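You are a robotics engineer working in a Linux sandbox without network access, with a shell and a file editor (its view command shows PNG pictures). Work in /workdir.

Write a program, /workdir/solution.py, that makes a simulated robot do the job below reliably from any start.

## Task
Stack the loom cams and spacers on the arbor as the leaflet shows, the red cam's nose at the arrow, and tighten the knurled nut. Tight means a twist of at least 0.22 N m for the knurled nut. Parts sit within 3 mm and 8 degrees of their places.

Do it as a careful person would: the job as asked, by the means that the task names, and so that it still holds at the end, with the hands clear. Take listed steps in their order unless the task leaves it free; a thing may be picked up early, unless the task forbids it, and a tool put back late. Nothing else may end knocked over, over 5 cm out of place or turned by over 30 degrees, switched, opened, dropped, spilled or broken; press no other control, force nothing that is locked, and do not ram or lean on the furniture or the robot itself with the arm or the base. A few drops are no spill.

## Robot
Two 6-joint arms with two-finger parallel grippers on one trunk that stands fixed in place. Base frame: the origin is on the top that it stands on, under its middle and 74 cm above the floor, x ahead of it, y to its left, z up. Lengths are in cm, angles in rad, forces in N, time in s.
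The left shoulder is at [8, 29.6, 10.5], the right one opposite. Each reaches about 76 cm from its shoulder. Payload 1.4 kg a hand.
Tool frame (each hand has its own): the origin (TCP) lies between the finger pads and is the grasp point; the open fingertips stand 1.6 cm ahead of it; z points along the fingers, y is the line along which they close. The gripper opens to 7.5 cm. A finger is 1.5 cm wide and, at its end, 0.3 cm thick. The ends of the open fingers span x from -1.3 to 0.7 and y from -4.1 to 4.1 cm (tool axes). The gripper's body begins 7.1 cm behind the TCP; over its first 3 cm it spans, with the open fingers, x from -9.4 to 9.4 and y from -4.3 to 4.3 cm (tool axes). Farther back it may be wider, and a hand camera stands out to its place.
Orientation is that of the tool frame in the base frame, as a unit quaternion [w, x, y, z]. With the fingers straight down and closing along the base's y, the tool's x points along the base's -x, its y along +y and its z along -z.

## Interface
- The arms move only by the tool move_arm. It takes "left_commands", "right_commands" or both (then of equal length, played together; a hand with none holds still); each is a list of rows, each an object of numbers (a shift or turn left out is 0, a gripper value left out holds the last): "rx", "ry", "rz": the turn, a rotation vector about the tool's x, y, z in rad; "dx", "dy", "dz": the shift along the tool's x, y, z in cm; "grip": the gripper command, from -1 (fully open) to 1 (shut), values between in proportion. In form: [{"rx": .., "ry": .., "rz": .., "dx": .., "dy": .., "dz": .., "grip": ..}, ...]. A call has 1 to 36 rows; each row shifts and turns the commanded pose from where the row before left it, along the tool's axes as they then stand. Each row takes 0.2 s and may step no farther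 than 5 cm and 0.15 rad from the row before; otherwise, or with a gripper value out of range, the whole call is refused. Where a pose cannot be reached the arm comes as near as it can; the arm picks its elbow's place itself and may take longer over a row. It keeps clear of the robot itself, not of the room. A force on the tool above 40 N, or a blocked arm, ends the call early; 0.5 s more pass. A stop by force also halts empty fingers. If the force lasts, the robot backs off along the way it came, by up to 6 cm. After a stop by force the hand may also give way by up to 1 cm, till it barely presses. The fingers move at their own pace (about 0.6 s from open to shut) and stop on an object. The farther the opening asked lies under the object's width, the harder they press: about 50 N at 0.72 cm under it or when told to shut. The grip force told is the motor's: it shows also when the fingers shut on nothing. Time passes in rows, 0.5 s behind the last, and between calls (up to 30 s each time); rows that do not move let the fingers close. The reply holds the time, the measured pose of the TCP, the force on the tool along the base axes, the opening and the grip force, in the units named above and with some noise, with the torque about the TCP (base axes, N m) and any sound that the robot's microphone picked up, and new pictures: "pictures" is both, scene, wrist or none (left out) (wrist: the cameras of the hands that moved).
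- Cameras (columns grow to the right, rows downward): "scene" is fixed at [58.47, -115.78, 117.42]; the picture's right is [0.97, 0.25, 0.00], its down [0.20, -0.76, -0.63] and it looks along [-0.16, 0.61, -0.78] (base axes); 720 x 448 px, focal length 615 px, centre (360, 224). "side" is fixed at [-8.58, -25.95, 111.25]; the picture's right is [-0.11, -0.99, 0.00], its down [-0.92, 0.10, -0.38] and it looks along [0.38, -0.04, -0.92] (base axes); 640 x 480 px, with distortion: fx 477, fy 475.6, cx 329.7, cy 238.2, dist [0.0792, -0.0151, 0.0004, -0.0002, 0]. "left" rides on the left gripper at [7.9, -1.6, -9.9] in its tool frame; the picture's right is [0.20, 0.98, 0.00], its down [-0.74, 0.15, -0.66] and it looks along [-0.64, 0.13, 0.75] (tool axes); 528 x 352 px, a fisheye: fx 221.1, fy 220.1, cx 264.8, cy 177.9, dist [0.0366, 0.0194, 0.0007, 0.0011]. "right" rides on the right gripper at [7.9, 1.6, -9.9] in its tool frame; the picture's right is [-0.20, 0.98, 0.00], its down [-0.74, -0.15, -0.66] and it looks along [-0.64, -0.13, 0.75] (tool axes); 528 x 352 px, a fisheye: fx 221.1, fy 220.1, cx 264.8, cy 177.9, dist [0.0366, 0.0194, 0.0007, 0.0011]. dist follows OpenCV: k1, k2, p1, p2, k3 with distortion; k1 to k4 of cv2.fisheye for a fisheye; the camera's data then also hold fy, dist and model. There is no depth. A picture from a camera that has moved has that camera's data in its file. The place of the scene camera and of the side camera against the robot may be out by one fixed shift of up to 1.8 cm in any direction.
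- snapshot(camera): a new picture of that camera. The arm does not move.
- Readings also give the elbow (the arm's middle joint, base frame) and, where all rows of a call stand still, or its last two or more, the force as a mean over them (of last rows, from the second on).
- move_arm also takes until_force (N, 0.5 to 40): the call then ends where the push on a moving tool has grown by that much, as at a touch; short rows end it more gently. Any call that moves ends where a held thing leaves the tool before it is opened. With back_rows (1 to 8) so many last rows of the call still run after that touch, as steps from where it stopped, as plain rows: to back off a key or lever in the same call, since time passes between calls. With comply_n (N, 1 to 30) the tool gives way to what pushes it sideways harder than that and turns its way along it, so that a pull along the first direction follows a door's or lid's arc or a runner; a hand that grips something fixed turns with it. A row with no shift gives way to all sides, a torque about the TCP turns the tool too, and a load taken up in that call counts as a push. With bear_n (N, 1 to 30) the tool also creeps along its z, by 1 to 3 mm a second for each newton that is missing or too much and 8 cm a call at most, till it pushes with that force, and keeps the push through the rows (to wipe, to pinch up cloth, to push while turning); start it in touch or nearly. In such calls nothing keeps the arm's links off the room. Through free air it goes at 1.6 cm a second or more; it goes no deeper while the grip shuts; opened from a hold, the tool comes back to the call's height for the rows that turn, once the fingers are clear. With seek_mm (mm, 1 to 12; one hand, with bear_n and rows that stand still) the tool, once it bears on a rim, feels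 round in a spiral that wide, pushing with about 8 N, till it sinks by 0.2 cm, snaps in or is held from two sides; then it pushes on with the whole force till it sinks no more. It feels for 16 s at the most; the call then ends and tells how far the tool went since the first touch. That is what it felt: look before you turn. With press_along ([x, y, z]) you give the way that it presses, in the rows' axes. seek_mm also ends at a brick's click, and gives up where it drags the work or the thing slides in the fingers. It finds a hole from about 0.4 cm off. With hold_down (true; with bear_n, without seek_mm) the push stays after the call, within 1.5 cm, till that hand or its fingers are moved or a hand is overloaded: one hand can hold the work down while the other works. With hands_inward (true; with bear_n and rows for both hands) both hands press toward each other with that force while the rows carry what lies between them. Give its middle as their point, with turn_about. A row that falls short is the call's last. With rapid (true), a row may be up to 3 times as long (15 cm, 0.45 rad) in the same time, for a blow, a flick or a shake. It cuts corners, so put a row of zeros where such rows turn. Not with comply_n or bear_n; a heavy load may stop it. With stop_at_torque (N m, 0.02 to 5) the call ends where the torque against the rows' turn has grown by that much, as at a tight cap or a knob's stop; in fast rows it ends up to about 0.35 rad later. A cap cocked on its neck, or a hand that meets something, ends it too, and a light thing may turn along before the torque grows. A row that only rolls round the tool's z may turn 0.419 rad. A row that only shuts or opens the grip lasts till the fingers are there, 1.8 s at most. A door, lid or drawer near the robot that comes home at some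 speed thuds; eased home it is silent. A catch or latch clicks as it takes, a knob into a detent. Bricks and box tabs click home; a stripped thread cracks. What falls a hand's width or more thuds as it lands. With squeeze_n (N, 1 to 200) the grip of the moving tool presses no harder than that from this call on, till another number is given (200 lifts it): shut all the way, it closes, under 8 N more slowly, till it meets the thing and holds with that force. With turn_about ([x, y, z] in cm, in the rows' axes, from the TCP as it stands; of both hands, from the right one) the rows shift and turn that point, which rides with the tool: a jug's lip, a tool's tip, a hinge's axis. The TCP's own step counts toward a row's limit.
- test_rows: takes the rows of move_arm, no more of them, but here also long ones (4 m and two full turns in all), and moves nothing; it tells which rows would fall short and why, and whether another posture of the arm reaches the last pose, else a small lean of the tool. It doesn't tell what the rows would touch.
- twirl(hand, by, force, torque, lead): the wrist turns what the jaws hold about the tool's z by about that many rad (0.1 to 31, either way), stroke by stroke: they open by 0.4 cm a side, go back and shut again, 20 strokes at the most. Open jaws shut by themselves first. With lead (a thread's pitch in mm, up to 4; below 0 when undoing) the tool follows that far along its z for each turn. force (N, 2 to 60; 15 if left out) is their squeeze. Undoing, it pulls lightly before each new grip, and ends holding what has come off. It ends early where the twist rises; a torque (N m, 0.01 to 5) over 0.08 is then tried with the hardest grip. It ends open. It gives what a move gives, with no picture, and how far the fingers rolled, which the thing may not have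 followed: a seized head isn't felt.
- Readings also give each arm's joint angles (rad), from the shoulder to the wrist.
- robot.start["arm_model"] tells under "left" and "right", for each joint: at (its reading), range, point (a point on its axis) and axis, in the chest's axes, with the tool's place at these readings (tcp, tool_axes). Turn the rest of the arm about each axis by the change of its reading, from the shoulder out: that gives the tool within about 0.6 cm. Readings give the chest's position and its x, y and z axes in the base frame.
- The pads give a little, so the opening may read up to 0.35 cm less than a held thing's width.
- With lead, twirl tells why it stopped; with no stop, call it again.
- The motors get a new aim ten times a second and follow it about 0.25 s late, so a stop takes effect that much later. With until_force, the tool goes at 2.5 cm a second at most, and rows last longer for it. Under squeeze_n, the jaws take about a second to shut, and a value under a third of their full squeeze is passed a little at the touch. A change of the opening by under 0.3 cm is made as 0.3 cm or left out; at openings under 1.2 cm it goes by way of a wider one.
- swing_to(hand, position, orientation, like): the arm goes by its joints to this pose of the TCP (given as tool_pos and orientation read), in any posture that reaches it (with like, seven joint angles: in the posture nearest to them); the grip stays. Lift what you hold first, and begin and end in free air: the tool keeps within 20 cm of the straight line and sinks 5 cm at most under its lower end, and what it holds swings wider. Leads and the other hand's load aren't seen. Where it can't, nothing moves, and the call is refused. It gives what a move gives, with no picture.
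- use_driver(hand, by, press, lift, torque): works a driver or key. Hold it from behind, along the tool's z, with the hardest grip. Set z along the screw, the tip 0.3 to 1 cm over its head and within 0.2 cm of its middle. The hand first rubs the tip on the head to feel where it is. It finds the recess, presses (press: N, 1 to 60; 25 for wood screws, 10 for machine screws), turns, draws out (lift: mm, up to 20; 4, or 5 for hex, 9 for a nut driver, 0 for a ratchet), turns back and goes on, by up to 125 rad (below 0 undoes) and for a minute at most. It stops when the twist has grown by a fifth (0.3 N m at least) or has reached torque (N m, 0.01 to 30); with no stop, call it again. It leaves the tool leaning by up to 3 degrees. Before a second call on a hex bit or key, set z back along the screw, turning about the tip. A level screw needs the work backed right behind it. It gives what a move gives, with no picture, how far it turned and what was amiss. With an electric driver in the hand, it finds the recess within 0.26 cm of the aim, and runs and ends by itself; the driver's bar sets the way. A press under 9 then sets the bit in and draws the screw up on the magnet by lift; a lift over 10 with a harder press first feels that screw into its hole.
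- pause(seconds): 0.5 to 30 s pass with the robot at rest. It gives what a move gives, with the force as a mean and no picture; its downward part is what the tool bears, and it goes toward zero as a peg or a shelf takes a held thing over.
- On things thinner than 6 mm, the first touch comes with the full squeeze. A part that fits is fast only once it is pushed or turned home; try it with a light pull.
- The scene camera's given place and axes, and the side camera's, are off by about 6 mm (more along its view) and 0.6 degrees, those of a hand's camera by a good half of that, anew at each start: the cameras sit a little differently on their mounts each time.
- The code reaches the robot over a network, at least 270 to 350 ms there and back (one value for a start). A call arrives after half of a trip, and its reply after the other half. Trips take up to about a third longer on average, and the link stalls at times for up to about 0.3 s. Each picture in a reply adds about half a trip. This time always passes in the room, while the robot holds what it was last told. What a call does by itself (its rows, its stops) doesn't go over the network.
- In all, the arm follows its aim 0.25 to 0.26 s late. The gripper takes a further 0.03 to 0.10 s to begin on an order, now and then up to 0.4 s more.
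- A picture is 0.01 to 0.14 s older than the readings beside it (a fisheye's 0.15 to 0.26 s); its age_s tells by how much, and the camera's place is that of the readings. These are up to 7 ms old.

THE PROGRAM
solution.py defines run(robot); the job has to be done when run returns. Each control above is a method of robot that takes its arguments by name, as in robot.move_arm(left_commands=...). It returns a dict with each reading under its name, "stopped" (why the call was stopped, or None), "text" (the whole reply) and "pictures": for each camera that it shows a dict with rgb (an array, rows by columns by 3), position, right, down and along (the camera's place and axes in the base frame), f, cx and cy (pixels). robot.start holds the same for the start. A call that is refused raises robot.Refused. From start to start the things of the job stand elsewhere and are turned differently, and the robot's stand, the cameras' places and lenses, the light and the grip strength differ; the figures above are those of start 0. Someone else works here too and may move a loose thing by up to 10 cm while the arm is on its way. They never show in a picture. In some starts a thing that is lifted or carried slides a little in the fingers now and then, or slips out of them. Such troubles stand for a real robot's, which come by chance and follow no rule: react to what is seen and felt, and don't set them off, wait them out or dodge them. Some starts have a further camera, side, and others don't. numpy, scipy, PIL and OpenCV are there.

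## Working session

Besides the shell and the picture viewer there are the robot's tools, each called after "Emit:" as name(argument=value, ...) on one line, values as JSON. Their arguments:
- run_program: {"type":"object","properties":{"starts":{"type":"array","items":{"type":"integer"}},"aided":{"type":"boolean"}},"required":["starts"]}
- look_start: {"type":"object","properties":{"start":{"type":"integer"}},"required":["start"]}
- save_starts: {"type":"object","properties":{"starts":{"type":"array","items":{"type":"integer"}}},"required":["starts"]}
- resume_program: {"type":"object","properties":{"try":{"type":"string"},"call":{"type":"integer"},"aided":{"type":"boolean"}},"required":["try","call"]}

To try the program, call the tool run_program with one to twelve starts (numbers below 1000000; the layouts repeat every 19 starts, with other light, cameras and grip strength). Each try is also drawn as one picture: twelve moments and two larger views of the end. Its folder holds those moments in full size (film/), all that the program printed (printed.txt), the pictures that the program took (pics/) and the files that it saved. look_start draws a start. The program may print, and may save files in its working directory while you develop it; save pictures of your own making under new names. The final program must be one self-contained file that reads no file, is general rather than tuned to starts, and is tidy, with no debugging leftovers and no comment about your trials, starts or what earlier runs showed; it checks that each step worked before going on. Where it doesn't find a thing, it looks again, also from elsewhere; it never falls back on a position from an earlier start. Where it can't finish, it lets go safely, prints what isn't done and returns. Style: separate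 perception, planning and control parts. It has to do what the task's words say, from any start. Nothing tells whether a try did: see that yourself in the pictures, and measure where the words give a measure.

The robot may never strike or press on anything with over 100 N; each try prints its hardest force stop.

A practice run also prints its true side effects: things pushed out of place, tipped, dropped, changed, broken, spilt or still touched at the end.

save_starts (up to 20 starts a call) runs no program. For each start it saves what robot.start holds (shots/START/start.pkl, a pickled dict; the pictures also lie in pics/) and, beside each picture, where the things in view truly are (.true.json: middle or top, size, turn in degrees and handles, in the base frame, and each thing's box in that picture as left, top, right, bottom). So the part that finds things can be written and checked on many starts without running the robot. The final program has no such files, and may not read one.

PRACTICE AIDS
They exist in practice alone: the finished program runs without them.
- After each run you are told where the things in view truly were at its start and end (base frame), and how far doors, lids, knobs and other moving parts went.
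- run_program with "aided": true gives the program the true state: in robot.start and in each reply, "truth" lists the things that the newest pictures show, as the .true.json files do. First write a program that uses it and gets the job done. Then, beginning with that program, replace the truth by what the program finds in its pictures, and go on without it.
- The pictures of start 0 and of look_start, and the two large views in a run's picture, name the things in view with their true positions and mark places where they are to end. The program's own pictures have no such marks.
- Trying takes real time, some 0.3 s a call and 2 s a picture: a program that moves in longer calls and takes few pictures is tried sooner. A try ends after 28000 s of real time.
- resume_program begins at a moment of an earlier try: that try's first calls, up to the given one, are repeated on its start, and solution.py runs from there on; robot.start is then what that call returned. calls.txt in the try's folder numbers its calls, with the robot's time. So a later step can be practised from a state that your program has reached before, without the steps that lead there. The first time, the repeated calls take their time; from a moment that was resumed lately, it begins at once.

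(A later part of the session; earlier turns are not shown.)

```bash
cd /workdir && cat dev/src/a_head.py dev/src/d_plan.py
```

```text
"""Stack the loom cams and spacers on the arbor as the leaflet shows and tighten the knurled nut.

The file has three parts.  PERCEPTION finds the base plate, the leaflet and the loose parts by fitting their
outlines to the pictures.  PLANNING holds the arm kinematics, the obstacles and the choice of grasps and paths.
CONTROL drives the soft arms by feedback and works through the leaflet's steps, checking each of them.

Lengths are in cm and angles in rad.  A pose is a 4 x 4 matrix.  A part's frame lies in its underside, on its
bore's axis, with x towards a cam's nose.  The plate's frame lies on the table, under the arbor, with x along
the arrow.
"""
import copy
import itertools
from contextlib import contextmanager
from dataclasses import astuple, dataclass, field, replace

import cv2
import numpy as np
from scipy.ndimage import gaussian_filter1d, maximum_filter
from scipy.sparse.csgraph import dijkstra
from scipy.spatial import ConvexHull
from scipy.spatial.transform import Rotation

DEG = np.pi / 180
UP = np.array([0, 0, 1.0])
HANDS = ("left", "right")


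@dataclass(frozen=True)
class Kind:
    """A sort of part: radius of its round body, height, radius (or half width) of its bore."""
    name: str
    radius: float
    height: float
    bore: float
    is_cam: bool = False


RED, YELLOW, GREEN, BLUE = (Kind(f"{colour} cam", 2.3, 1.2, 0.82, is_cam=True)
                            for colour in ("red", "yellow", "green", "blue"))
SPACER = Kind("spacer", 1.7, 1.2, 1.08)
COLLAR = Kind("thrust collar", 2.1, 1.0, 1.07)
NUT = Kind("knurled nut", 1.75, 1.8, 0.5)
UPTURNED_NUT = replace(NUT, bore=0.58)  # it shows the boss and the countersink of its underside
KINDS = (RED, YELLOW, GREEN, BLUE, SPACER, COLLAR, NUT)
NOSE_CENTRE, NOSE_RADIUS = 3.53, 1.15
FLANK = np.arccos((RED.radius - NOSE_RADIUS) / NOSE_CENTRE)  # the bearing that a cam's straight flank faces
BOSS_RADIUS = 1.42

# The leaflet's steps from the bottom up, with each cam's nose counted anticlockwise from the arrow.
STEPS = ((RED, 0), (SPACER, 0), (YELLOW, 90 * DEG), (SPACER, 0), (GREEN, 180 * DEG), (SPACER, 0),
         (BLUE, 270 * DEG), (COLLAR, 0), (NUT, 0))

PLATE_HALF, PLATE_TOP = (8.415, 5.43), 1.4
HUB_TOP, SHANK_HALF, SHANK_TOP, STUD_TOP = 3.0, 0.7, 12.2, 14.0
LEAFLET_HALF, LEAFLET_HEIGHT, LEAFLET_LEAN = (21, 9.65), 26.5, 30 * DEG
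FINGERTIP, FULL_OPENING = 1.6, 7.5


class Trouble(Exception):
    """A step did not work out; the message says what was seen or felt."""


class NotFound(Trouble):
    """A search of the whole bench did not turn up the part."""


# ======================================================================================================================
# Geometry
# ======================================================================================================================

def turn(axis, angle):
    """Rotation matrices about a coordinate axis (0, 1 or 2), for one angle or an array of them."""
    angle = np.asarray(angle, float)
    i, j = (axis + 1) % 3, (axis + 2) % 3
    matrix = np.zeros(angle.shape + (3, 3))
    matrix[..., axis, axis] = 1
    matrix[..., i, i] = matrix[..., j, j] = np.cos(angle)
    matrix[..., j, i] = np.sin(angle)
    matrix[..., i, j] = -np.sin(angle)
    return matrix


def make_pose(rotation, position):
    rotation = np.asarray(rotation, float)
    pose = np.zeros(rotation.shape[:-2] + (4, 4))
    pose[..., :3, :3], pose[..., :3, 3], pose[..., 3, 3] = rotation, position, 1
    return pose


def flat_pose(x, y, yaw=0.0, z=0.0):
    return make_pose(turn(2, yaw), (x, y, z))


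def inverse(pose):
    return np.linalg.inv(pose)


def read_pose(readings, hand):
    w, x, y, z = readings[f"{hand}_orientation"]
    return make_pose(Rotation.from_quat([x, y, z, w]).as_matrix(), readings[f"{hand}_tool_pos"])


def transform(pose, points):
    return np.asarray(points, float) @ np.swapaxes(pose[..., :3, :3], -1, -2) + (
        pose[..., None, :3, 3] if pose.ndim > 2 else pose[:3, 3])


def shifted(pose, offset):
    moved = pose.copy()
    moved[..., :3, 3] += offset
    return moved


def raised(pose, height):
    return shifted(pose, (0, 0, height))


def displaced(pose, twist):
    """The pose shifted by twist[:3] and turned about its own origin by twist[3:], both along the outer axes."""
    twist = np.asarray(twist, float)
    rotation = Rotation.from_rotvec(twist[..., 3:].reshape(-1, 3)).as_matrix().reshape(twist.shape[:-1] + (3, 3))
    return make_pose(rotation @ pose[..., :3, :3], pose[..., :3, 3] + twist[..., :3])


def twist_between(start, end):
    """The twist for which displaced(start, twist) is end."""
    rotation = Rotation.from_matrix(end[..., :3, :3] @ np.swapaxes(start[..., :3, :3], -1, -2))
    return np.concatenate([end[..., :3, 3] - start[..., :3, 3], rotation.as_rotvec()], -1)


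def yaw_of(pose):
    return np.arctan2(pose[..., 1, 0], pose[..., 0, 0])


def tilt_of(pose):
    return np.arccos(np.clip(pose[..., 2, 2], -1, 1))


def length(vectors):
    return np.linalg.norm(vectors, axis=-1)


def gap(a, b):
    """Distance between two poses as seen from above."""
    return length(a[..., :2, 3] - b[..., :2, 3])


def bearing(angle):
    angle = np.asarray(angle, float)
    return np.stack([np.cos(angle), np.sin(angle), 0 * angle], -1)


def arc(radius, z=0.0, centre=(0, 0), start=0.0, end=2 * np.pi, pieces=32):
    return radius * bearing(np.linspace(start, end, pieces + 1)) + (*centre, z)


def rectangle(left, right, front, back, z=0.0):
    return np.array([(right, front, z), (right, back, z), (left, back, z), (left, front, z), (right, front, z)])


def prism(foot, height):
    return np.vstack([foot, foot + (0, 0, height)])


def rod(start, end, radius):
    """Corner points round a rod with rounded ends."""
    start, axis = np.asarray(start, float), np.subtract(end, start)
    ring = arc(1.04 * radius, pieces=10)
    corners = np.vstack([prism(ring, length(axis)), prism(0.5 * ring - (0, 0, radius), length(axis) + 2 * radius)])
    return start + Rotation.align_vectors([axis], [(0, 0, 1)])[0].apply(corners)


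class Solid:
    """The convex hull of some points, as an obstacle or as a thing that hides others."""

    def __init__(self, corners):
        planes = np.unique(ConvexHull(corners).equations.round(6), axis=0)
        self.normals, self.offsets = planes[:, :3].T, planes[:, 3]
        self.low, self.high = np.min(corners, 0), np.max(corners, 0)

    def grown(self, margin):
        solid = copy.copy(self)
        solid.offsets, solid.low, solid.high = self.offsets - margin, self.low - margin, self.high + margin
        return solid

    def distance(self, points):
        """Never more than the true distance; negative inside."""
        return (points @ self.normals + self.offsets).max(-1)

    def hides(self, eye, points, margin):
        """Whether the solid, grown by the margin, lies between the eye and each point."""
        rays, middle = points - eye, (self.low + self.high) / 2 - eye
        slack = middle @ middle - (length(self.high - self.low) / 2 + margin) ** 2
        hidden = (rays @ middle) ** 2 > slack * np.einsum("...i,...i", rays, rays)
        height, rate = eye @ self.normals + self.offsets - margin, rays[hidden] @ self.normals + 1e-9
        shares = -height / rate
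        hidden[hidden] = shares.max(-1, where=rate < 0, initial=0) < shares.min(-1, where=rate > 0, initial=1)
        return hidden


LEEWAY = 0.045  # what a joint keeps in hand for its play
SAFE_HEIGHT = 22  # at which a hand passes over the arbor
JOINT_SWEEP = np.array([40, 35, 30, 22, 18, 12])  # about how far the hand moves for a rad of each joint


def hand_down(yaw, pitch):
    """Fingers down with the camera behind the bearing yaw, then pitched: above zero the camera rises."""
    return turn(2, yaw) @ np.diag([-1.0, 1, -1]) @ turn(1, pitch)


def leaned(model, poses, tool_in_pose, most):
    """Angles for the tool at poses @ tool_in_pose, and by how much each pose has to lean for the wrist to get there."""
    leans = np.linspace(0, most, 9)
    sideways = np.cross(poses[..., :3, 3] - model.nominal.base, (0, 0, 1))
    turns = np.multiply.outer(leans, sideways / length(sideways)[..., None])
    angles = model.angles(displaced(poses, np.concatenate([0 * turns, turns], -1)) @ tool_in_pose)
    leeway = model.nominal.leeway(angles)
    best = np.minimum(leeway, LEEWAY).argmax(0)
    return np.take_along_axis(angles, best[None, ..., None], 0)[0], leans[best]


def part_spheres(kind, in_tool):
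    """Spheres round a held part, in the tool's frame."""
    radius = kind.height / 2 + 0.1
    centres = rim(kind, kind.height / 2, radius - 0.1)[::4]
    return np.c_[transform(in_tool, centres), np.full(len(centres), radius)]


def plan_path(model, start, goal, spheres, obstacles, rng, margin=2.0):
    """Corners of a path in joint space that keeps the margin, save near ends that are closer than that themselves."""
    end_rooms = model.clearance(np.array([start, goal]), spheres, obstacles)
    if not end_rooms[1] > 0:
        raise Trouble(f"there is no room for the {model.hand} arm where it should go")

    def clear(angles):
        needed = [room - 0.15 + 0.15 * length((angles - end) * JOINT_SWEEP)
                  for room, end in zip(end_rooms, (start, goal))]
        return model.clearance(angles, spheres, obstacles) > np.minimum(np.minimum(*needed), margin)

    def joined(a, b):
        return clear(np.linspace(a, b, 2 + int(length((b - a) * JOINT_SWEEP) / 1.0))).all()

    if joined(start, goal):
        return np.array([start, goal])
    exits = [shifted(model.tool(end), step) for end in (start, goal) for step in rng.normal(0, 3, (25, 3)) + 4 * UP]
    exits = leaned(model, np.array(exits), np.eye(4), 25 * DEG)[0]
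    for scatter in (0.25, 0.45, 0.8):
        share = rng.uniform(-0.1, 1.1, (600, 1)).clip(0, 1)
        nodes = start + share * (goal - start) + scatter * rng.normal(0, (0.7, 1, 1, 1, 0.3, 1), (600, 6))
        nodes = np.vstack([exits, nodes])
        nodes = nodes[model.nominal.leeway(nodes) > LEEWAY]
        corners = route_through(np.vstack([start, goal, nodes[clear(nodes)][:300]]), joined)
        if corners:
            return straightened(corners, joined)
    raise Trouble(f"there is no free way for the {model.hand} arm")


def route_through(nodes, joined):
    """The nodes that lead from the first to the second one, or None.  Short legs are tried first."""
    costs, tested = (length((nodes[:, None] - nodes) * JOINT_SWEEP) + 6) ** 3, set()
    for _ in range(400):
        before, route = dijkstra(costs, indices=1, return_predecessors=True)[1], [0]
        if before[0] < 0:
            break
        while route[-1] != 1:
            route.append(before[route[-1]])
        for a, b in zip(route, route[1:]):
            if (a, b) not in tested and not joined(nodes[a], nodes[b]):
                costs[a, b] = costs[b, a] = np.inf
                break
            tested.add((a, b))
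        else:
            return list(nodes[route])
    return None


def straightened(corners, joined):
    """The path without the corners that it can cut."""
    kept = [corners[0]]
    for corner, following in zip(corners[1:], corners[2:]):
        if not joined(kept[-1], following):
            kept.append(corner)
    return np.array([*kept, corners[-1]])


def plan_look(model, now, target, distance, directions, spheres, obstacles, rng):
    """A cost and angles at which a hand's camera sees the target from about one of the directions, or None."""
    count = 1500
    rotations = hand_down(rng.uniform(-np.pi, np.pi, count), rng.uniform(-50, 25, count) * DEG)
    aside, stretch = rng.uniform(12, 26, count) * DEG, rng.uniform(1, 1.5, count)
    sight = np.c_[-np.sin(aside), np.full(count, 0.1 * model.nominal.side), np.cos(aside)]
    in_tool = model.mount[:3, 3] + sight * (distance * stretch)[:, None]
    tools = make_pose(rotations, target - np.einsum("nij,nj->ni", rotations, in_tool))
    angles, eyes = model.angles(tools), (tools @ model.mount)[:, :3, 3]
    slant = np.arccos(np.clip(np.inner(eyes - target, directions).max(1) / length(eyes - target), -1, 1))
    costs = 4 * slant ** 2 + 2 * (stretch - 1) + length((angles - now) * JOINT_SWEEP) / 60 + model.setback_costs(angles)
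    usable = np.flatnonzero(model.nominal.leeway(angles) > 2 * LEEWAY)
    usable = usable[model.clearance(angles[usable], spheres, obstacles) > 2.5]
    spots = target + arc(2.0, pieces=6)
    for i in usable[np.argsort(costs[usable])]:
        if not any(solid.hides(eyes[i], spots, 0).any() for solid in obstacles if solid.distance(spots).min() > 0):
            return costs[i], angles[i]
    return None


def drawn_in(model, azimuths, radius=25, pitch=-25 * DEG):
    """Angles at which the hand stands near the arm's foot, well above the table."""
    positions = model.nominal.base * (1, 1, 0) + radius * bearing(azimuths) + SAFE_HEIGHT * UP
    return model.nominal.angles(make_pose(hand_down(azimuths, pitch), positions))


def plan_rest(model, now, spheres, obstacles, plate):
    """Angles at which an arm stands drawn in and turned away from the plate."""
    azimuths = np.arange(-100, 101, 10) * DEG
    angles = drawn_in(model, azimuths)
    costs = abs(azimuths - now[0]) - np.minimum(gap(model.tool(angles), plate), 45) / 3
    return angles[(costs - 5 * model.clearance(angles, spheres, obstacles)).argmin()]


@dataclass
class Grasp:
    """A way to take a part: the arm, the tool's pose in the part's frame, and how far the fingers open."""
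    model: ArmModel
    pose: np.ndarray
    opening: float


class GraspPlanner:
    """Chooses how to take a step's part so that it can go on the arbor, if need be by way of another spot."""
    PITCHES = np.array([0, 12, -12, 24, -24, -33, -42]) * DEG
    READY = 4.5  # how far above a grasp the fingers begin their descent
    TIP_ROOM = 0.15  # how far the fingertips stay above a part's underside
    DETOUR = 4.0  # the cost of setting a part down and taking it anew

    def __init__(self, world, step, obstacles, rng):
        """obstacles lists, for each arm's model, all that is in its way but the table and the part itself."""
        self.world, self.step, self.kind, self.obstacles, self.rng = world, step, STEPS[step][0], obstacles, rng
        yaws = np.add.outer((0, 180), (0, -16, 16)).ravel() if self.kind.is_cam else np.arange(0, 360, 15)
        self.yaws, self.pitches = (grid.ravel() for grid in np.meshgrid(yaws * DEG, self.PITCHES))
        rotations = hand_down(self.yaws, self.pitches)
        lowest = (rotations @ np.array([(0.7, 0, FINGERTIP), (-0.6, 0, FINGERTIP - 0.2)]).T)[:, 2].min(1)
        pads = rotations @ (0.05, 0, 0.85)
        self.poses = make_pose(rotations, np.c_[-pads[:, :2], self.TIP_ROOM - lowest])
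        self.arbor_costs = {model: self.costs_at_arbor(model, self.poses) for model in obstacles}
        if not self.kind.is_cam:
            self.arbor_costs = {model: np.repeat(costs.reshape(-1, len(yaws)).min(1), len(yaws))
                                for model, costs in self.arbor_costs.items()}

    @staticmethod
    def posture_costs(model, angles):
        """Fine work is hard near a joint's end and with the elbow nearly straight."""
        leeway = model.nominal.leeway(angles)
        costs = np.clip(1 - leeway / 0.25, 0, 1) ** 2 + (np.clip(60 * DEG - angles[:, 2], 0, 1) / (20 * DEG)) ** 2
        return np.where(leeway > LEEWAY - 0.01, costs + model.setback_costs(angles), np.inf)

    def room(self, model, angles, opening, wanted):
        room = np.zeros(len(angles))
        room[wanted] = model.clearance(angles[wanted], model.hand_spheres(opening), self.obstacles[model])
        return room

    def costs_at_arbor(self, model, poses):
        """The cost of putting the part on the arbor with the tool at each of these poses in its frame."""
        world, pitches = self.world, np.arcsin(poses[:, 2, 0])
        costs = (pitches / np.where(pitches < 0, 12 * DEG, 20 * DEG)) ** 2
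        if self.kind is NUT:
            costs[abs(pitches) > 5 * DEG] = np.inf
        for z in (STUD_TOP + 2, STUD_TOP + 0.4, SHANK_TOP):
            places = np.tile(world.place(self.step, z), (len(poses), 1, 1))
            angles, leans = leaned(model, places, poses, lean_allowed(z))
            costs += (leans / lean_allowed(z)) ** 2 + self.posture_costs(model, angles) / 3
        angles = model.angles(world.place(self.step) @ poses)
        costs += self.posture_costs(model, angles) / 3
        return costs + 0.7 * (self.room(model, angles, FULL_OPENING, np.isfinite(costs)) < 0.1)

    def costs_on_table(self, model, tools, wanted=True):
        """For each wanted pose of the tool, the cost of taking or leaving the part with it, and the opening to use."""
        width = 2 * self.kind.radius
        low, high = model.angles(tools), model.angles(raised(tools, self.READY))
        costs = (np.arcsin(tools[:, 2, 0]) / (22 * DEG)) ** 2
        costs += self.posture_costs(model, low) + self.posture_costs(model, high) / 2
        wanted = wanted & np.isfinite(costs)
        rooms = [np.minimum(self.room(model, low, opening, wanted), self.room(model, high, opening, wanted) - 0.4)
                 for opening in (width + 2, width + 1)]
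        wide, narrow = (np.where(room > 0.15, 3 * np.clip(1 - room / 1.8, 0, 1) ** 2, np.inf) for room in rooms)
        return costs + np.minimum(wide, narrow + 0.8), width + np.where(wide < narrow + 0.8, 2, 1)

    def direct(self, part_pose):
        """The cost of the best grasp that takes the part from this pose to the arbor, and that grasp."""
        options = []
        for model, at_arbor in self.arbor_costs.items():
            costs, openings = self.costs_on_table(model, part_pose @ self.poses, np.isfinite(at_arbor))
            i = (costs + at_arbor).argmin()
            options.append((costs[i] + at_arbor[i], Grasp(model, self.poses[i], openings[i])))
        return cheapest(options)

    def free_spots(self, count=120):
        """Poses in which the part would lie free on the bench, not far from the arbor."""
        spots = self.world.plate @ make_pose(turn(2, self.rng.uniform(-np.pi, np.pi, 8 * count)),
                                             self.rng.uniform((-32, -26, 0), (32, 20, 0), (8 * count, 3)))
        outlines = transform(spots, rim(self.kind, 0.5))
        room = np.min([solid.distance(outlines).min(1) for solids in self.obstacles.values() for solid in solids], 0)
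        return spots[room > 2.5][:count]

    def choose(self, part):
        """A grasp (None if there is none), and the pose in which to set the part down on the way, if it has to be."""
        if part.stands:
            return None, None
        upset = part.askew or part.kind is UPTURNED_NUT
        cost, grasp, spot = self.plan_righting(part) if upset else self.plan_taking(part.pose)
        return grasp if np.isfinite(cost) else None, spot

    def plan_taking(self, part_pose):
        least, grasp = self.direct(part_pose)
        by_way_of = None
        if least > self.DETOUR + 1:
            taking = {model: self.costs_on_table(model, part_pose @ self.poses) for model in self.obstacles}
            for spot in self.free_spots():
                onward = self.DETOUR + self.direct(spot)[0] + gap(spot, part_pose) / 60
                for model, (costs, openings) in taking.items():
                    if onward + costs.min() < least:
                        leaving = self.costs_on_table(model, spot @ self.poses, np.isfinite(costs))[0]
                        costs = costs + leaving / 2 + onward
                        i = costs.argmin()
                        if costs[i] < least:
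                            least, grasp, by_way_of = costs[i], Grasp(model, self.poses[i], openings[i]), spot
        return least, grasp, by_way_of

    def plan_righting(self, part):
        """A cost, a grasp, and the pose in which that grasp is to leave the part.

        A leaning part is gripped across its lean and laid flat; an upturned one is gripped steeply and stood on edge.
        """
        tools, options = part.pose @ self.poses, []
        wanted = abs(tools[:, 2, 1]) < 6 * DEG if part.askew else self.pitches == self.PITCHES.min()
        for model in self.obstacles:
            costs, openings = self.costs_on_table(model, tools, wanted)
            i = (costs + (self.pitches / (30 * DEG)) ** 2).argmin()
            on_edge = make_pose(turn(1, 82 * DEG), (0, 0, self.kind.radius)) @ flat_pose(0, 0, -self.yaws[i])
            cost, spot = self.plan_set_down(model, self.poses[i], part.pose, np.eye(4) if part.askew else on_edge)
            options.append((costs[i] + cost, Grasp(model, self.poses[i], openings[i]), spot))
        return cheapest(options)

    def plan_set_down(self, model, hold, near, attitude=np.eye(4)):
        """A cost and a free place for the part in this attitude, when the tool holds it at this pose in its frame."""
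        spots = self.free_spots(240) @ attitude
        costs = self.costs_on_table(model, spots @ hold)[0] + gap(spots, near) / 30
        return costs.min(), spots[costs.argmin()]

    def topplings(self, part):
        """Pushes that tip over a part that stands on its edge, the nut so that it lands upright if that is known."""
        high_up = part.middle + 0.4 * self.kind.radius * UP
        for sign in (1,) if part.kind is UPTURNED_NUT else (1, -1):
            forward = sign * part.pose[:3, 2] * (1, 1, 0)
            yield 0.0, high_up - 2.9 * forward, [5.5 * forward]

    def slides(self, part):
        """Pushes that slide a part clear of what it leans on or lies close to.

        The fingertips drag it by its bore, but they do not fit the nut's, so that is pushed from behind.
        """
        solids = sum(self.obstacles.values(), [])
        mouth = transform(part.pose, (0, 0, self.kind.height))
        lift = self.kind.radius * np.sin(tilt_of(part.pose))
        flat = flat_pose(*mouth[:2], yaw_of(part.pose), mouth[2] - lift - self.kind.height)
        for distance, forward in itertools.product((4, 7), bearing(np.arange(0, 360, 20) * DEG)):
            outlines = transform(flat, rim(self.kind, 0.5)) + np.linspace(0, distance * forward, 8)[:, None]
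            rooms = np.min([solid.distance(outlines).min(1) for solid in solids], 0)
            if rooms.min() > min(rooms[0], 0.5) - 0.05:
                tools = shifted(flat, distance * forward) @ self.poses
                taking = min(self.costs_on_table(model, tools)[0].min() for model in self.obstacles)
                cost, down = taking + distance / 3 - min(rooms[-1], 3), -(1.4 + lift) * UP
                if self.kind is NUT:
                    yield cost, part.middle - 3 * forward, [(distance + 0.6) * forward]
                else:
                    yield cost, mouth + 0.6 * UP, [down, down + distance * forward]

    def plan_shove(self, part):
        """For a part that cannot be gripped as it lies: where the shut fingers begin, and their way from there."""
        options = []
        for cost, tips, way in self.topplings(part) if part.stands else self.slides(part):
            tools = flat_pose(*tips[:2], yaw_of(part.pose), tips[2] - self.TIP_ROOM) @ self.poses
            for model in self.obstacles:
                costs = cost + (self.pitches / (15 * DEG)) ** 2
                for offset in ((0, 0, self.READY), (0, 0, 0), way[-1] + (0, 0, 0.6)):
                    angles = model.angles(shifted(tools, offset))
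                    costs = costs + self.posture_costs(model, angles)
                    costs = costs + np.where(self.room(model, angles, 0, np.isfinite(costs)) > 0.3, 0, np.inf)
                options.append((costs.min(), Grasp(model, inverse(part.pose) @ tools[costs.argmin()], 0), way))
        if not any(np.isfinite(option[0]) for option in options):
            raise Trouble(f"no hand can get at the {self.kind.name} where it lies")
        return cheapest(options)[1:]


def cheapest(options):
    return min(options, key=lambda option: option[0])


def lean_allowed(z):
    """How far a part may lean with its underside at this height on or over the arbor."""
    return np.interp(z, (SHANK_TOP, STUD_TOP + 0.4, STUD_TOP + 2), (2 * DEG, 10 * DEG, 22 * DEG))
```

```bash
cd /workdir && cat dev/src/b_see.py
```

```text
# ======================================================================================================================
# PERCEPTION
# ======================================================================================================================

class View:
    """One picture, scaled so that the table is white, with its camera and the solids that hide parts of it."""
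    GAMMA = 1.6

    def __init__(self, picture, pose, occluders, focus):
        self.lens, self.pose, self.on_hand = picture, pose, picture.get("model") == "fisheye"
        self.occluders = [solid for solid in occluders if solid.distance(self.eye) > 0.5]
        self.image = picture["rgb"].astype(np.float32)
        around = np.stack(np.meshgrid(*[np.arange(-24, 25, 3.0)] * 2, [0.0]), -1).reshape(-1, 3) + (*focus[:2], 0)
        table = around[self.sees(around)]
        white = np.median(self.colours(table) if len(table) > 20 else self.image.reshape(-1, 3), 0)
        self.image = (self.image / np.maximum(white, 1).astype(np.float32)) ** self.GAMMA

    @property
    def eye(self):
        return self.pose[:3, 3]

    @staticmethod
    def told_pose(picture):
        axes = np.array([picture["right"], picture["down"], picture["along"]]).T
        return make_pose(Rotation.from_matrix(axes).as_matrix(), picture["position"])

    def project(self, points):
        x, y, z = np.moveaxis((points - self.eye) @ self.pose[:3, :3], -1, 0)
        k = self.lens.get("dist")
        if self.on_hand:
            out = np.hypot(x, y) + 1e-9
            angle = np.arctan2(out, z)
            scale = angle * np.polyval([*k[::-1], 1], angle ** 2) / out
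            x, y = x * scale, y * scale
        else:
            x, y = x / np.maximum(z, 1e-3), y / np.maximum(z, 1e-3)
            if k is not None:
                r2 = np.minimum(x * x + y * y, 2)
                scale = np.polyval([k[4], k[1], k[0], 1], r2)
                x, y = (x * scale + 2 * k[2] * x * y + k[3] * (r2 + 2 * x * x),
                        y * scale + 2 * k[3] * x * y + k[2] * (r2 + 2 * y * y))
        focal = self.lens["f"], self.lens.get("fy", self.lens["f"])
        return np.stack([x, y], -1) * focal + (self.lens["cx"], self.lens["cy"])

    def frames(self, points):
        """Whether points lie inside the picture."""
        pixels, size = self.project(points), np.array(self.image.shape[1::-1])
        inside = ((pixels > 3) & (pixels < size - 4)).all(-1)
        if self.on_hand:
            inside &= length(pixels - size / 2) < size[0] / 2 - 10
        return inside

    def sees(self, points, margin=0.2):
        seen = self.frames(points)
        for solid in self.occluders:
            seen[seen] = ~solid.hides(self.eye, points[seen], margin)
        return seen

    def behind(self, solids):
        """The same view with more things that hide others."""
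        view = copy.copy(self)
        view.occluders = self.occluders + [solid for solid in solids if solid.distance(self.eye) > 0.5]
        return view

    def sample(self, pixels, image=None):
        image = self.image if image is None else image
        grid = np.clip(pixels, -9, 9999).astype(np.float32).reshape(len(pixels), -1, 2)
        values = cv2.remap(image, grid, None, cv2.INTER_LINEAR, borderMode=cv2.BORDER_REPLICATE)
        return values.reshape(pixels.shape[:-1] + image.shape[2:])

    def colours(self, points):
        return self.sample(self.project(points))

    def pixels_per_cm(self, point):
        return self.lens["f"] / length(point - self.eye)


@dataclass
class Outline:
    """Points on a thing's edges.  Going along an edge, the side that has more of the contrast lies to the left."""
    points: np.ndarray
    tangents: np.ndarray
    contrasts: np.ndarray  # weights of red, green and blue; zeros where any change of colour counts
    walls: np.ndarray  # depth of the wall under a point: where it faces the camera, its foot is the edge

    @classmethod
    def along(cls, corners, contrast=(0, 0, 0), wall=0.0, spacing=0.35):
        points, tangents = [], []
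        for start, step in zip(np.asarray(corners, float), np.diff(corners, axis=0)):
            count = max(1, int(length(step) / spacing))
            points += [start + step * (i + 1) / (count + 1) for i in range(count)]
            tangents += [step / length(step)] * count
        count = len(points)
        return cls(np.array(points), np.array(tangents), np.tile(contrast, (count, 1)), np.full(count, wall))

    def __add__(self, other):
        return Outline(*map(np.concatenate, zip(astuple(self), astuple(other))))

    def moved(self, pose):
        return replace(self, points=transform(pose, self.points), tangents=self.tangents @ pose[:3, :3].T)

    def colourless(self):
        return replace(self, contrasts=0 * self.contrasts)

    def seen_from(self, eye):
        facing = (np.cross(self.tangents, (0, 0, 1)) * (eye - self.points)).sum(1) > 0
        return self.points - np.outer(facing * self.walls, (0, 0, 1))


@dataclass
class Fit:
    """A fitted pose, the share of the outline that is in sight, and the share of that which lies on edges."""
    pose: np.ndarray
    in_sight: float
    support: float
    covariance: np.ndarray


def find_edges(view, points, tangents, contrasts, reach):
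    """For each outline point, the best edge across it within so many pixels: its pixel, normal and strength."""
    pixels = view.project(points)
    along = view.project(points + 0.01 * tangents) - pixels
    along /= length(along)[:, None] + 1e-12
    across = along[:, ::-1] * (-1, 1)
    steps = np.arange(-reach - 3, reach + 3.1, 0.5)
    line = pixels[:, None] + steps[:, None] * across[:, None]
    profile = np.mean([view.sample(line + side * along[:, None]) for side in (-1, 0, 1)], 0)
    slope = -2 * gaussian_filter1d(profile, 1.6, axis=1, order=1)
    strength = np.where(contrasts.any(1)[:, None], (slope * contrasts[:, None]).sum(2), length(slope) / 1.7)
    before, here, after = strength[:, :-2], strength[:, 1:-1], strength[:, 2:]
    steps = steps[1:-1]
    peaks = np.where((here >= before) & (here >= after) & (abs(steps) <= reach + 0.5), here, 0)
    best = np.arange(len(points)), (peaks * np.exp(-0.5 * (steps / reach) ** 2)).argmax(1)
    bend = np.minimum(before[best] - 2 * here[best] + after[best], -1e-6)
    offset = steps[best[1]] + 0.25 * np.clip((before[best] - after[best]) / bend, -2, 2)
    return pixels + offset[:, None] * across, across, peaks[best]


def doubts(*spreads):
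    """The covariance of independent errors."""
    return np.diag(np.square(spreads))


def fit_outline(view, outline, guess, doubt, reach=8.0, start=None):
    """Moves an outline onto the picture's edges.  doubt is the guess's covariance, as a twist in its own axes."""
    nudges, prior = np.vstack([np.zeros(6), 1e-4 * np.eye(6)]), np.linalg.inv(doubt)
    twist = np.zeros(6) if start is None else twist_between(np.eye(4), inverse(guess) @ start)
    for width in [*np.geomspace(max(reach, 2.5), 2, 3 + int(reach / 4)), 2]:
        pose = guess @ displaced(np.eye(4), twist)
        local = outline.seen_from(transform(inverse(pose), view.eye))
        points = transform(pose, local)
        seen = view.sees(points)
        edges, across, strength = find_edges(view, points, outline.tangents @ pose[:3, :3].T, outline.contrasts, width)
        used = seen & (strength > 0.02)
        if used.sum() < 6:
            return Fit(guess, seen.mean(), 0.0, doubt)
        for _ in range(3):
            pixels = view.project(transform(guess @ displaced(np.eye(4), twist + nudges), local[used]))
            misses = ((pixels - edges[used]) * across[used]).sum(-1)
            slopes = (misses[1:] - misses[0]) / 1e-4
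            weights = np.minimum(strength[used] / 0.06, 1) / ((width / 3) ** 2 + 2 * misses[0] ** 2)
            information = (slopes * weights) @ slopes.T + prior
            twist -= np.linalg.solve(information, (slopes * weights) @ misses[0] + prior @ twist)
    support = (abs(misses[0]) < 1.0).sum() / seen.sum()
    return Fit(guess @ displaced(np.eye(4), twist), seen.mean(), support, np.linalg.inv(information))


DARK, PALE, TEAL = (-0.33, -0.33, -0.33), (0.6, 0.1, 0.3), (-1.6, 1.3, 0.3)
TINTS = {RED: (1, -0.5, -0.5), YELLOW: (0.5, 0.5, -1), GREEN: (-0.5, 1, -0.5), BLUE: (-0.5, -0.5, 1),
         SPACER: (0.2, 0, -2), COLLAR: DARK, NUT: (0, 0, 0)}


def rim(kind, z=0.0, inset=0.0):
    """A part's outer edge, anticlockwise."""
    if not kind.is_cam:
        return arc(kind.radius - inset, z)
    back = arc(kind.radius - inset, z, start=FLANK, end=2 * np.pi - FLANK, pieces=28)
    return np.vstack([back, arc(NOSE_RADIUS - inset, z, (NOSE_CENTRE, 0), -FLANK, FLANK, 10), back[:1]])


def part_outline(kind):
    top, bore, tint = kind.height, kind.bore, TINTS.get(kind)
    if kind.is_cam:
        return (Outline.along(rim(kind, top, 0.05), tint)
                + Outline.along(rectangle(-bore, bore, -bore, bore, top)[::-1], tint))
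    if kind.name == NUT.name:
        face = kind.radius if kind is NUT else BOSS_RADIUS
        return Outline.along(arc(face - 0.03, top)) + Outline.along(arc(bore, top, pieces=20), DARK)
    return Outline.along(rim(kind, top, 0.02), tint, top) + Outline.along(arc(bore, top, pieces=20))


def plate_outline():
    """The plate's edge, label, arrow, flange and bolts."""
    (x, y), z = PLATE_HALF, PLATE_TOP
    arrow = [(4.87, -0.5), (6.18, -0.5), (6.18, -1.41), (7.92, 0), (6.18, 1.41), (6.18, 0.5), (4.87, 0.5), (4.87, -0.5)]
    outline = (Outline.along(rectangle(-x, x, -y, y, z - 0.16), TEAL, spacing=0.5)
               + Outline.along(rectangle(-3.515, 3.515, -5.3, -3.59, z)[:4], PALE)
               + Outline.along([(*corner, z) for corner in arrow], PALE)
               + Outline.along(arc(2.565, 1.92), PALE))
    for bolt in itertools.product((-7, 7), (-4, 4)):
        outline += Outline.along(arc(0.5, 1.73, bolt, pieces=10), PALE)
    return outline


def arbor_outline():
    """The shank's edges and the top of the stud."""
    outline = Outline.along(arc(0.4, STUD_TOP, pieces=14))
    for corner in itertools.product((-SHANK_HALF, SHANK_HALF), repeat=2):
        outline += Outline.along([(*corner, HUB_TOP + 0.4), (*corner, SHANK_TOP - 0.5)], spacing=0.7)
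    return outline


def finger_outline():
    """The edges of the open fingers as a hand's camera sees them, in the tool's frame."""
    edge = np.array([(-4.16, 3.75, -4.0), (-0.52, 3.75, 1.23), (0.7, 3.9, 1.6), (0.8, 4.15, -0.2), (0.95, 4.33, -1.94),
                     (1.27, 5.38, -5.3)])
    return Outline.along(edge[::-1], DARK) + Outline.along(edge * (1, -1, 1), DARK)


OUTLINES = {kind: part_outline(kind) for kind in (*KINDS, UPTURNED_NUT)}
PLATE_OUTLINE, ARBOR_OUTLINE, FINGER_OUTLINE = plate_outline(), arbor_outline(), finger_outline()


def fit_part(view, kind, guess, doubt, reach, start=None):
    """Fits a part's outline.  The metal parts mirror what is round them, so in the end any edge counts for them."""
    fit = fit_outline(view, OUTLINES[kind], guess, doubt, reach, start)
    return fit if kind.is_cam else fit_outline(view, OUTLINES[kind].colourless(), guess, doubt, 3, fit.pose)


class TopView:
    """A square of a level plane, cut from a picture and seen from straight above."""

    def __init__(self, view, centre, half_size, z, cell):
        self.cell, steps = cell, np.arange(-half_size, half_size, cell)
        self.points = np.stack(np.meshgrid(centre[0] + steps, centre[1] + steps, [z]), -1)[:, :, 0]
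        image = np.where(view.frames(self.points)[..., None], view.colours(self.points), np.float32(1))
        self.hue, saturation, value = cv2.split(cv2.cvtColor(image, cv2.COLOR_RGB2HSV))
        self.saturation, self.brightness = saturation * value / (value + 0.06), image.mean(2)

    def tinted(self, hue, tolerance, saturation):
        """How far each cell has this hue, from 0 to 1."""
        off = abs((self.hue - hue + 180) % 360 - 180)
        return np.clip((tolerance - off) / 6, 0, 1) * np.clip(1.6 * self.saturation / saturation - 0.6, 0, 1)

    def mean_over(self, values, figure, without=None):
        """The mean of the values over a convex figure set down at each cell, leaving out a figure within it."""
        half = int(abs(figure[:, :2]).max() / self.cell) + 2
        kernel = np.zeros((2 * half + 1,) * 2, np.uint8)
        for corners, ink in ((figure, 255), (without, 0)):
            if corners is not None:
                cv2.fillConvexPoly(kernel, np.int32(np.round(16 * (corners[:, :2] / self.cell + half))), ink, shift=4)
        return cv2.filter2D(values, -1, np.float32(kernel) / kernel.sum())

    def ring(self, values, inner, outer):
        return self.mean_over(values, arc(outer), arc(inner) if inner else None)

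    def peaks(self, scores, least, apart):
        """The cells of the local maxima, highest first."""
        tops = np.argwhere((scores >= maximum_filter(scores, int(2 * apart / self.cell) + 1)) & (scores > least))
        return sorted(map(tuple, tops), key=lambda cell: -scores[cell])


def find_plate(view):
    """The best fit of the base plate's outline at the places that are coloured and shaped like it, or None."""
    top = TopView(view, (20, 0), 60, PLATE_TOP, 0.5)
    teal = top.tinted(158, 28, 0.3)
    face = rectangle(-PLATE_HALF[0], PLATE_HALF[0], -PLATE_HALF[1], PLATE_HALF[1])
    yaws = np.arange(0, np.pi, 6 * DEG)
    scores = np.array([top.mean_over(teal, face @ spin.T) - top.mean_over(teal, 1.4 * face @ spin.T, face @ spin.T)
                       for spin in turn(2, yaws)])
    doubt = doubts(1.5, 1.5, 1.0, 0.06, 0.06, 0.15) if view.on_hand else doubts(1.5, 1.5, 1e-3, 1e-4, 1e-4, 0.15)
    fits = []
    for cell in top.peaks(scores.max(0), 0.15, 4)[:3]:
        point, yaw = top.points[cell], yaws[scores[:, cell[0], cell[1]].argmax()]
        fits += [fit_outline(view, PLATE_OUTLINE, flat_pose(*point[:2], yaw + half_turn), doubt,
                             1.2 * view.pixels_per_cm(point)) for half_turn in (0, np.pi)]
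    return max(fits, key=lambda fit: fit.support * fit.in_sight ** 0.5, default=None)


# How dark the leaflet's print is, in squares of 2 cm.
LEAFLET_PRINT = np.array([list(row) for row in """
    011111111100000000000 101112000110001200000 001001000110001200011 056420032010320003200 276760344224542034420
    002430123134444202310 200034000230003400032 001100041000110003100 104300243101430015310 344310234114430023410
    322144100221210122210 101011000100630265561 006500032006763387772 014400033016675387782 244311343111232232231
    """.split()], float)


def find_leaflet(view, guess, search):
    """The leaflet's pose within so many cm and rad of the guess, and how well its print matches there."""
    across, up = (grid.ravel() for grid in np.meshgrid(np.arange(-20, 21, 2.0), np.arange(29.4, 0, -2.0)))
    sheet = np.stack([across, up * np.sin(LEAFLET_LEAN) - LEAFLET_HALF[1], up * np.cos(LEAFLET_LEAN)], -1)
    darkness = -cv2.GaussianBlur(view.image.mean(2) ** (1 / view.GAMMA), (0, 0), 0.6 * view.pixels_per_cm(guess[:3, 3]))
    steps = np.array([2, 2, 4 * DEG])
    for _ in range(3):
        x, y, yaw = np.meshgrid(*[np.arange(-most, most + step / 2, step) for most, step in zip(search, steps)])
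        poses = guess @ make_pose(turn(2, yaw.ravel()), np.c_[x.ravel(), y.ravel(), 0 * x.ravel()])
        points = transform(poses, sheet)
        seen = view.sees(points)
        pair = [np.where(seen, values - (values * seen).sum(1, keepdims=True) / (seen.sum(1, keepdims=True) + 1e-9), 0)
                for values in (view.sample(view.project(points), darkness), LEAFLET_PRINT.ravel())]
        scores = (pair[0] * pair[1]).sum(1) / (length(pair[0]) * length(pair[1]) + 1e-9) * seen.mean(1) ** 0.4
        guess, search, steps = poses[scores.argmax()], steps, steps / 2
    return guess, scores.max()


@dataclass(eq=False)
class Part:
    """A loose part as a camera saw it, with a measure from 0 to 1 of how sure that is."""
    kind: Kind
    pose: np.ndarray
    certainty: float = 1.0
    seen_closely: bool = False

    @property
    def trust(self):
        return self.certainty * (2 if self.seen_closely else 1)

    @property
    def middle(self):
        return transform(self.pose, (0, 0, self.kind.height / 2))

    @property
    def askew(self):
        """Whether it leans on something or stands on its edge."""
        return tilt_of(self.pose) > 10 * DEG

    @property
    def stands(self):
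        return tilt_of(self.pose) > 65 * DEG

    def best_seen_from(self):
        """The directions from which a camera tells it best: above, but before either face for a standing cam."""
        if self.stands and self.kind.is_cam:
            return 0.8 * UP + 0.6 * np.outer((1, -1), self.pose[:3, 2])
        return [UP]

    def discs(self):
        """The middles of its round body and of a cam's nose."""
        half = self.kind.height / 2
        return transform(self.pose, [(0, 0, half), (NOSE_CENTRE * self.kind.is_cam, 0, half)])[:, :2]

    def overlaps(self, other):
        return length(self.discs()[:, None] - other.discs()).min() < 2.0


def best_fit(view, kind, guesses, doubt):
    """The best of a part's fits from several guesses."""
    return max((fit_part(view, kind, guess, doubt, 0.6 * view.pixels_per_cm(guess[:3, 3])) for guess in guesses),
               key=lambda fit: fit.support)


def doubt_of(kind, shift, height, tilt, yaw):
    """The covariance of a part's pose; a ring's yaw is left alone."""
    return doubts(shift, shift, height, tilt, tilt, yaw if kind.is_cam else 1e-3)


def leaning_all_round(pose):
    return displaced(pose, np.c_[np.tile((0, 0, 0.7), (6, 1)), 25 * DEG * bearing(np.arange(0, 360, 60) * DEG)])


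def fit_askew(view, kind, fit, place, resting_height):
    """The given fit of a part that lies flat at this place, or a better one of it leaning on something.

    A lean with the raised side on the plate is likely; any other has to be plain to see.  Loose parts may lean on
    each other, but the nut is the last of them.
    """
    at_edge = np.ptp(resting_height(transform(place, rim(kind, inset=-1)))) != 0
    if not at_edge and (fit.support >= 0.75 or kind.name == NUT.name):
        return fit
    other = best_fit(view, kind, leaning_all_round(place), doubt_of(kind, 0.6, 0.4, 0.15, 0.3))
    underside = transform(other.pose, rim(kind, inset=-0.3))
    low, high = resting_height(underside[underside[:, 2].argsort()[[0, -1]]])
    lead = 0 if high > low else 0.15
    return other if other.support >= max(fit.support + lead, 0.75) else fit


def is_upturned(view, fit):
    """Whether the nut lies upside down, given its fit as an upright one."""
    return best_fit(view, UPTURNED_NUT, [fit.pose], doubt_of(NUT, 0.3, 0.3, 0.02, 0)).support > max(fit.support, 0.7)


CLOSE_RANGE = 30  # within it a hand's camera tells a part from what merely looks like one
SURE = 0.3  # the certainty from which a part is taken to be real
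HUES = {RED: (-2, 22), YELLOW: (54, 24), GREEN: (137, 17), BLUE: (230, 22), SPACER: (38, 26)}


def likeness(top, kind):
    """How much the cells of a top view look like the middle of such a part."""
    if kind is NUT:
        face, bore = top.ring(top.brightness, 0.9, 1.4), top.ring(top.brightness, 0, 0.3)
        darkest = -maximum_filter(-cv2.blur(top.brightness, (3, 3)), footprint=ring_cells(0.9, 1.3, top.cell))
        return (darkest - bore) / face * np.clip(2 - top.ring(top.saturation, 0.7, 1.5) / 0.16, 0, 1)
    if kind is COLLAR:
        face, table = top.ring(top.brightness, 1.1, 2.1), top.ring(top.brightness, 2.7, 3.4)
        return (1 - face / table) * np.clip(2 - top.ring(top.saturation, 1.1, 2.1) / 0.2, 0, 1)
    tinted = top.tinted(*HUES[kind], 0.5)
    return (top.ring(tinted, 1.15, kind.radius) - top.ring(tinted, kind.radius + 0.6, kind.radius + 1.2)
            - 0.3 * top.ring(tinted, 0, 0.6))


def ring_cells(inner, outer, cell):
    steps = np.arange(-int(outer / cell), int(outer / cell) + 1) * cell
    return (np.hypot(*np.meshgrid(steps, steps)) >= inner) & (np.hypot(*np.meshgrid(steps, steps)) <= outer)


def nose_direction(top, kind, cell):
    yaws = np.arange(0, 2 * np.pi, 10 * DEG)
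    nose = cv2.blur(top.tinted(*HUES[kind], 0.5), (int(1.6 / top.cell) | 1,) * 2)
    around = NOSE_CENTRE / top.cell * bearing(yaws)[:, :2] + cell[::-1]
    columns, rows = np.int32(np.round(around)).clip(0, len(nose) - 1).T
    return yaws[nose[rows, columns].argmax()]


def on_edge(kind, lowest):
    """The pose of a part that stands on its rim at its own bearing lowest, with its top facing along x."""
    return make_pose(turn(1, 90 * DEG) @ turn(2, -lowest), (-kind.height / 2, 0, kind.radius))


def find_standing_rings(view, top, kind, resting_height):
    """Round parts that stand on their edges: lone oblong patches of brass, black or knurl, seen from close by."""
    grey = np.clip(2 - top.saturation / 0.2, 0, 1)
    if kind is NUT:
        light = view.image.mean(2) ** (1 / view.GAMMA) + 0.1
        ripple = cv2.blur(abs(cv2.blur(light, (2, 2)) / cv2.blur(light, (6, 6)) - 1), (3, 3))
        marks = grey * np.minimum(view.sample(view.project(top.points), ripple) / 0.06, 1)
    elif kind is COLLAR:
        marks = grey * np.clip((0.5 - top.brightness) / 0.2, 0, 1)
    else:
        marks = top.tinted(*HUES[kind], 0.5)
    bare = ~maximum_filter(resting_height(top.points) != 0, 9)

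    def mean_marks(*figures):
        """Seen from the bare table, the marks on the plate and the leaflet do not count."""
        return np.where(bare, top.mean_over(marks * bare, *figures), top.mean_over(marks, *figures))

    scores = top.ring(marks, 0, min(kind.height, 1.2)) - 2 * mean_marks(arc(kind.radius + 1.6), arc(kind.radius + 0.8))
    spins = turn(2, np.arange(0, 180, 10) * DEG)
    filled = np.array([mean_marks(rectangle(-0.6, 0.6, -2.2, 2.2) @ spin.T) for spin in spins])
    for cell, place in places_of(view, top, top.peaks(scores, 0.5, 2.5), kind.radius, resting_height):
        ray, spin = view.eye - place[:3, 3], spins[filled[:, cell[0], cell[1]].argmax()]
        if length(ray) < CLOSE_RANGE:
            pose = place @ make_pose(spin, (0, 0, 0)) @ on_edge(kind, 90 * DEG)
            yield Part(kind, pose, SURE + (scores[cell] - 0.66) / 2, ray[2] > 0.88 * length(ray))


def find_standing_cams(view, top, kind, resting_height, doubt):
    """Cams that stand on a flank: patches of their colour that fit their outline as it is seen from aside."""
    stats, middles = cv2.connectedComponentsWithStats(np.uint8(top.tinted(*HUES[kind], 0.5) > 0.5))[2:]
    areas = stats[:, cv2.CC_STAT_AREA] * top.cell ** 2
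    cells = [(int(row), int(column)) for column, row in middles[(areas > 4) & (areas < 70)]]
    for _, place in places_of(view, top, cells, 2.0, resting_height):
        ray, fits = view.eye - place[:3, 3], []
        for flank, aside in itertools.product((FLANK, -FLANK), np.arange(-66, 67, 22) * DEG):
            stance = on_edge(kind, flank)
            stance = shifted(stance, -transform(stance, (1.0, 0, kind.height)) * (1, 1, 0))
            guess = place @ flat_pose(0, 0, np.arctan2(ray[1], ray[0]) + aside)
            fit = fit_outline(view, OUTLINES[kind].moved(stance), guess, doubt, 0.6 * view.pixels_per_cm(guess[:3, 3]))
            fits.append(replace(fit, pose=fit.pose @ stance))
        fit = max(fits, key=lambda fit: fit.support)
        if fit.support > 0.8 and fit.pose[:3, 2] @ ray > 0.25 * length(ray):
            yield Part(kind, fit.pose, fit.support * fit.in_sight ** 0.5, view.on_hand and length(ray) < CLOSE_RANGE)


def places_of(view, top, cells, height, resting_height):
    """Those cells that may show a part's point at this height, each with the place on the bench under that point."""
    for cell in cells:
        ray, z = top.points[cell] - view.eye, resting_height(top.points[cell])
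        middle = view.eye + ray * (z + height - view.eye[2]) / ray[2]
        if not np.isnan(z) and -ray[2] > 0.3 * length(ray) and view.sees(middle[None])[0]:
            yield cell, flat_pose(*middle[:2], 0, z)


def find_parts(view, centre, half_size, resting_height, fallen=None):
    """The loose parts in a square of the table.

    resting_height gives NaN for places where no part can lie.  Parts of the fallen kind may lie any way up.
    """
    top, found = TopView(view, centre, half_size, 1.2, 0.2), []
    for kind in KINDS:
        scores = likeness(top, kind)
        doubt = doubt_of(kind, 0.6, 0.45, 0.02, 0.3) if view.on_hand else doubt_of(kind, 0.6, 1e-3, 1e-4, 0.3)
        places = places_of(view, top, top.peaks(scores, 0.15, 1.5), kind.height, resting_height)
        for cell, place in itertools.islice(places, 6):
            guess = place @ flat_pose(0, 0, nose_direction(top, kind, cell) if kind.is_cam else 0)
            close = view.on_hand and length(place[:3, 3] - view.eye) < CLOSE_RANGE
            seen_as = kind
            if close:
                fit = best_fit(view, kind, [guess], doubt)
                if kind is fallen is NUT and is_upturned(view, fit):
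                    seen_as, fit = UPTURNED_NUT, best_fit(view, UPTURNED_NUT, [guess], doubt)
                if kind is fallen:
                    fit = fit_askew(view, seen_as, fit, guess, resting_height)
            else:
                fit = fit_outline(view, OUTLINES[kind], guess, doubt, 0.6 * view.pixels_per_cm(place[:3, 3]))
            found.append(Part(seen_as, fit.pose, min(scores[cell], 1) * fit.support * fit.in_sight ** 0.5, close))
        if kind is fallen and kind.is_cam:
            found += find_standing_cams(view, top, kind, resting_height, doubt)
    found.sort(key=lambda part: -part.certainty * (1.5 if part.kind.is_cam else 1))
    if fallen in (SPACER, COLLAR, NUT) and view.on_hand:
        found += find_standing_rings(view, top, fallen, resting_height)
    kept = []
    for part in found:
        if part.certainty > 0.2 and not any(part.overlaps(other) for other in kept):
            kept.append(part)
    return kept
```

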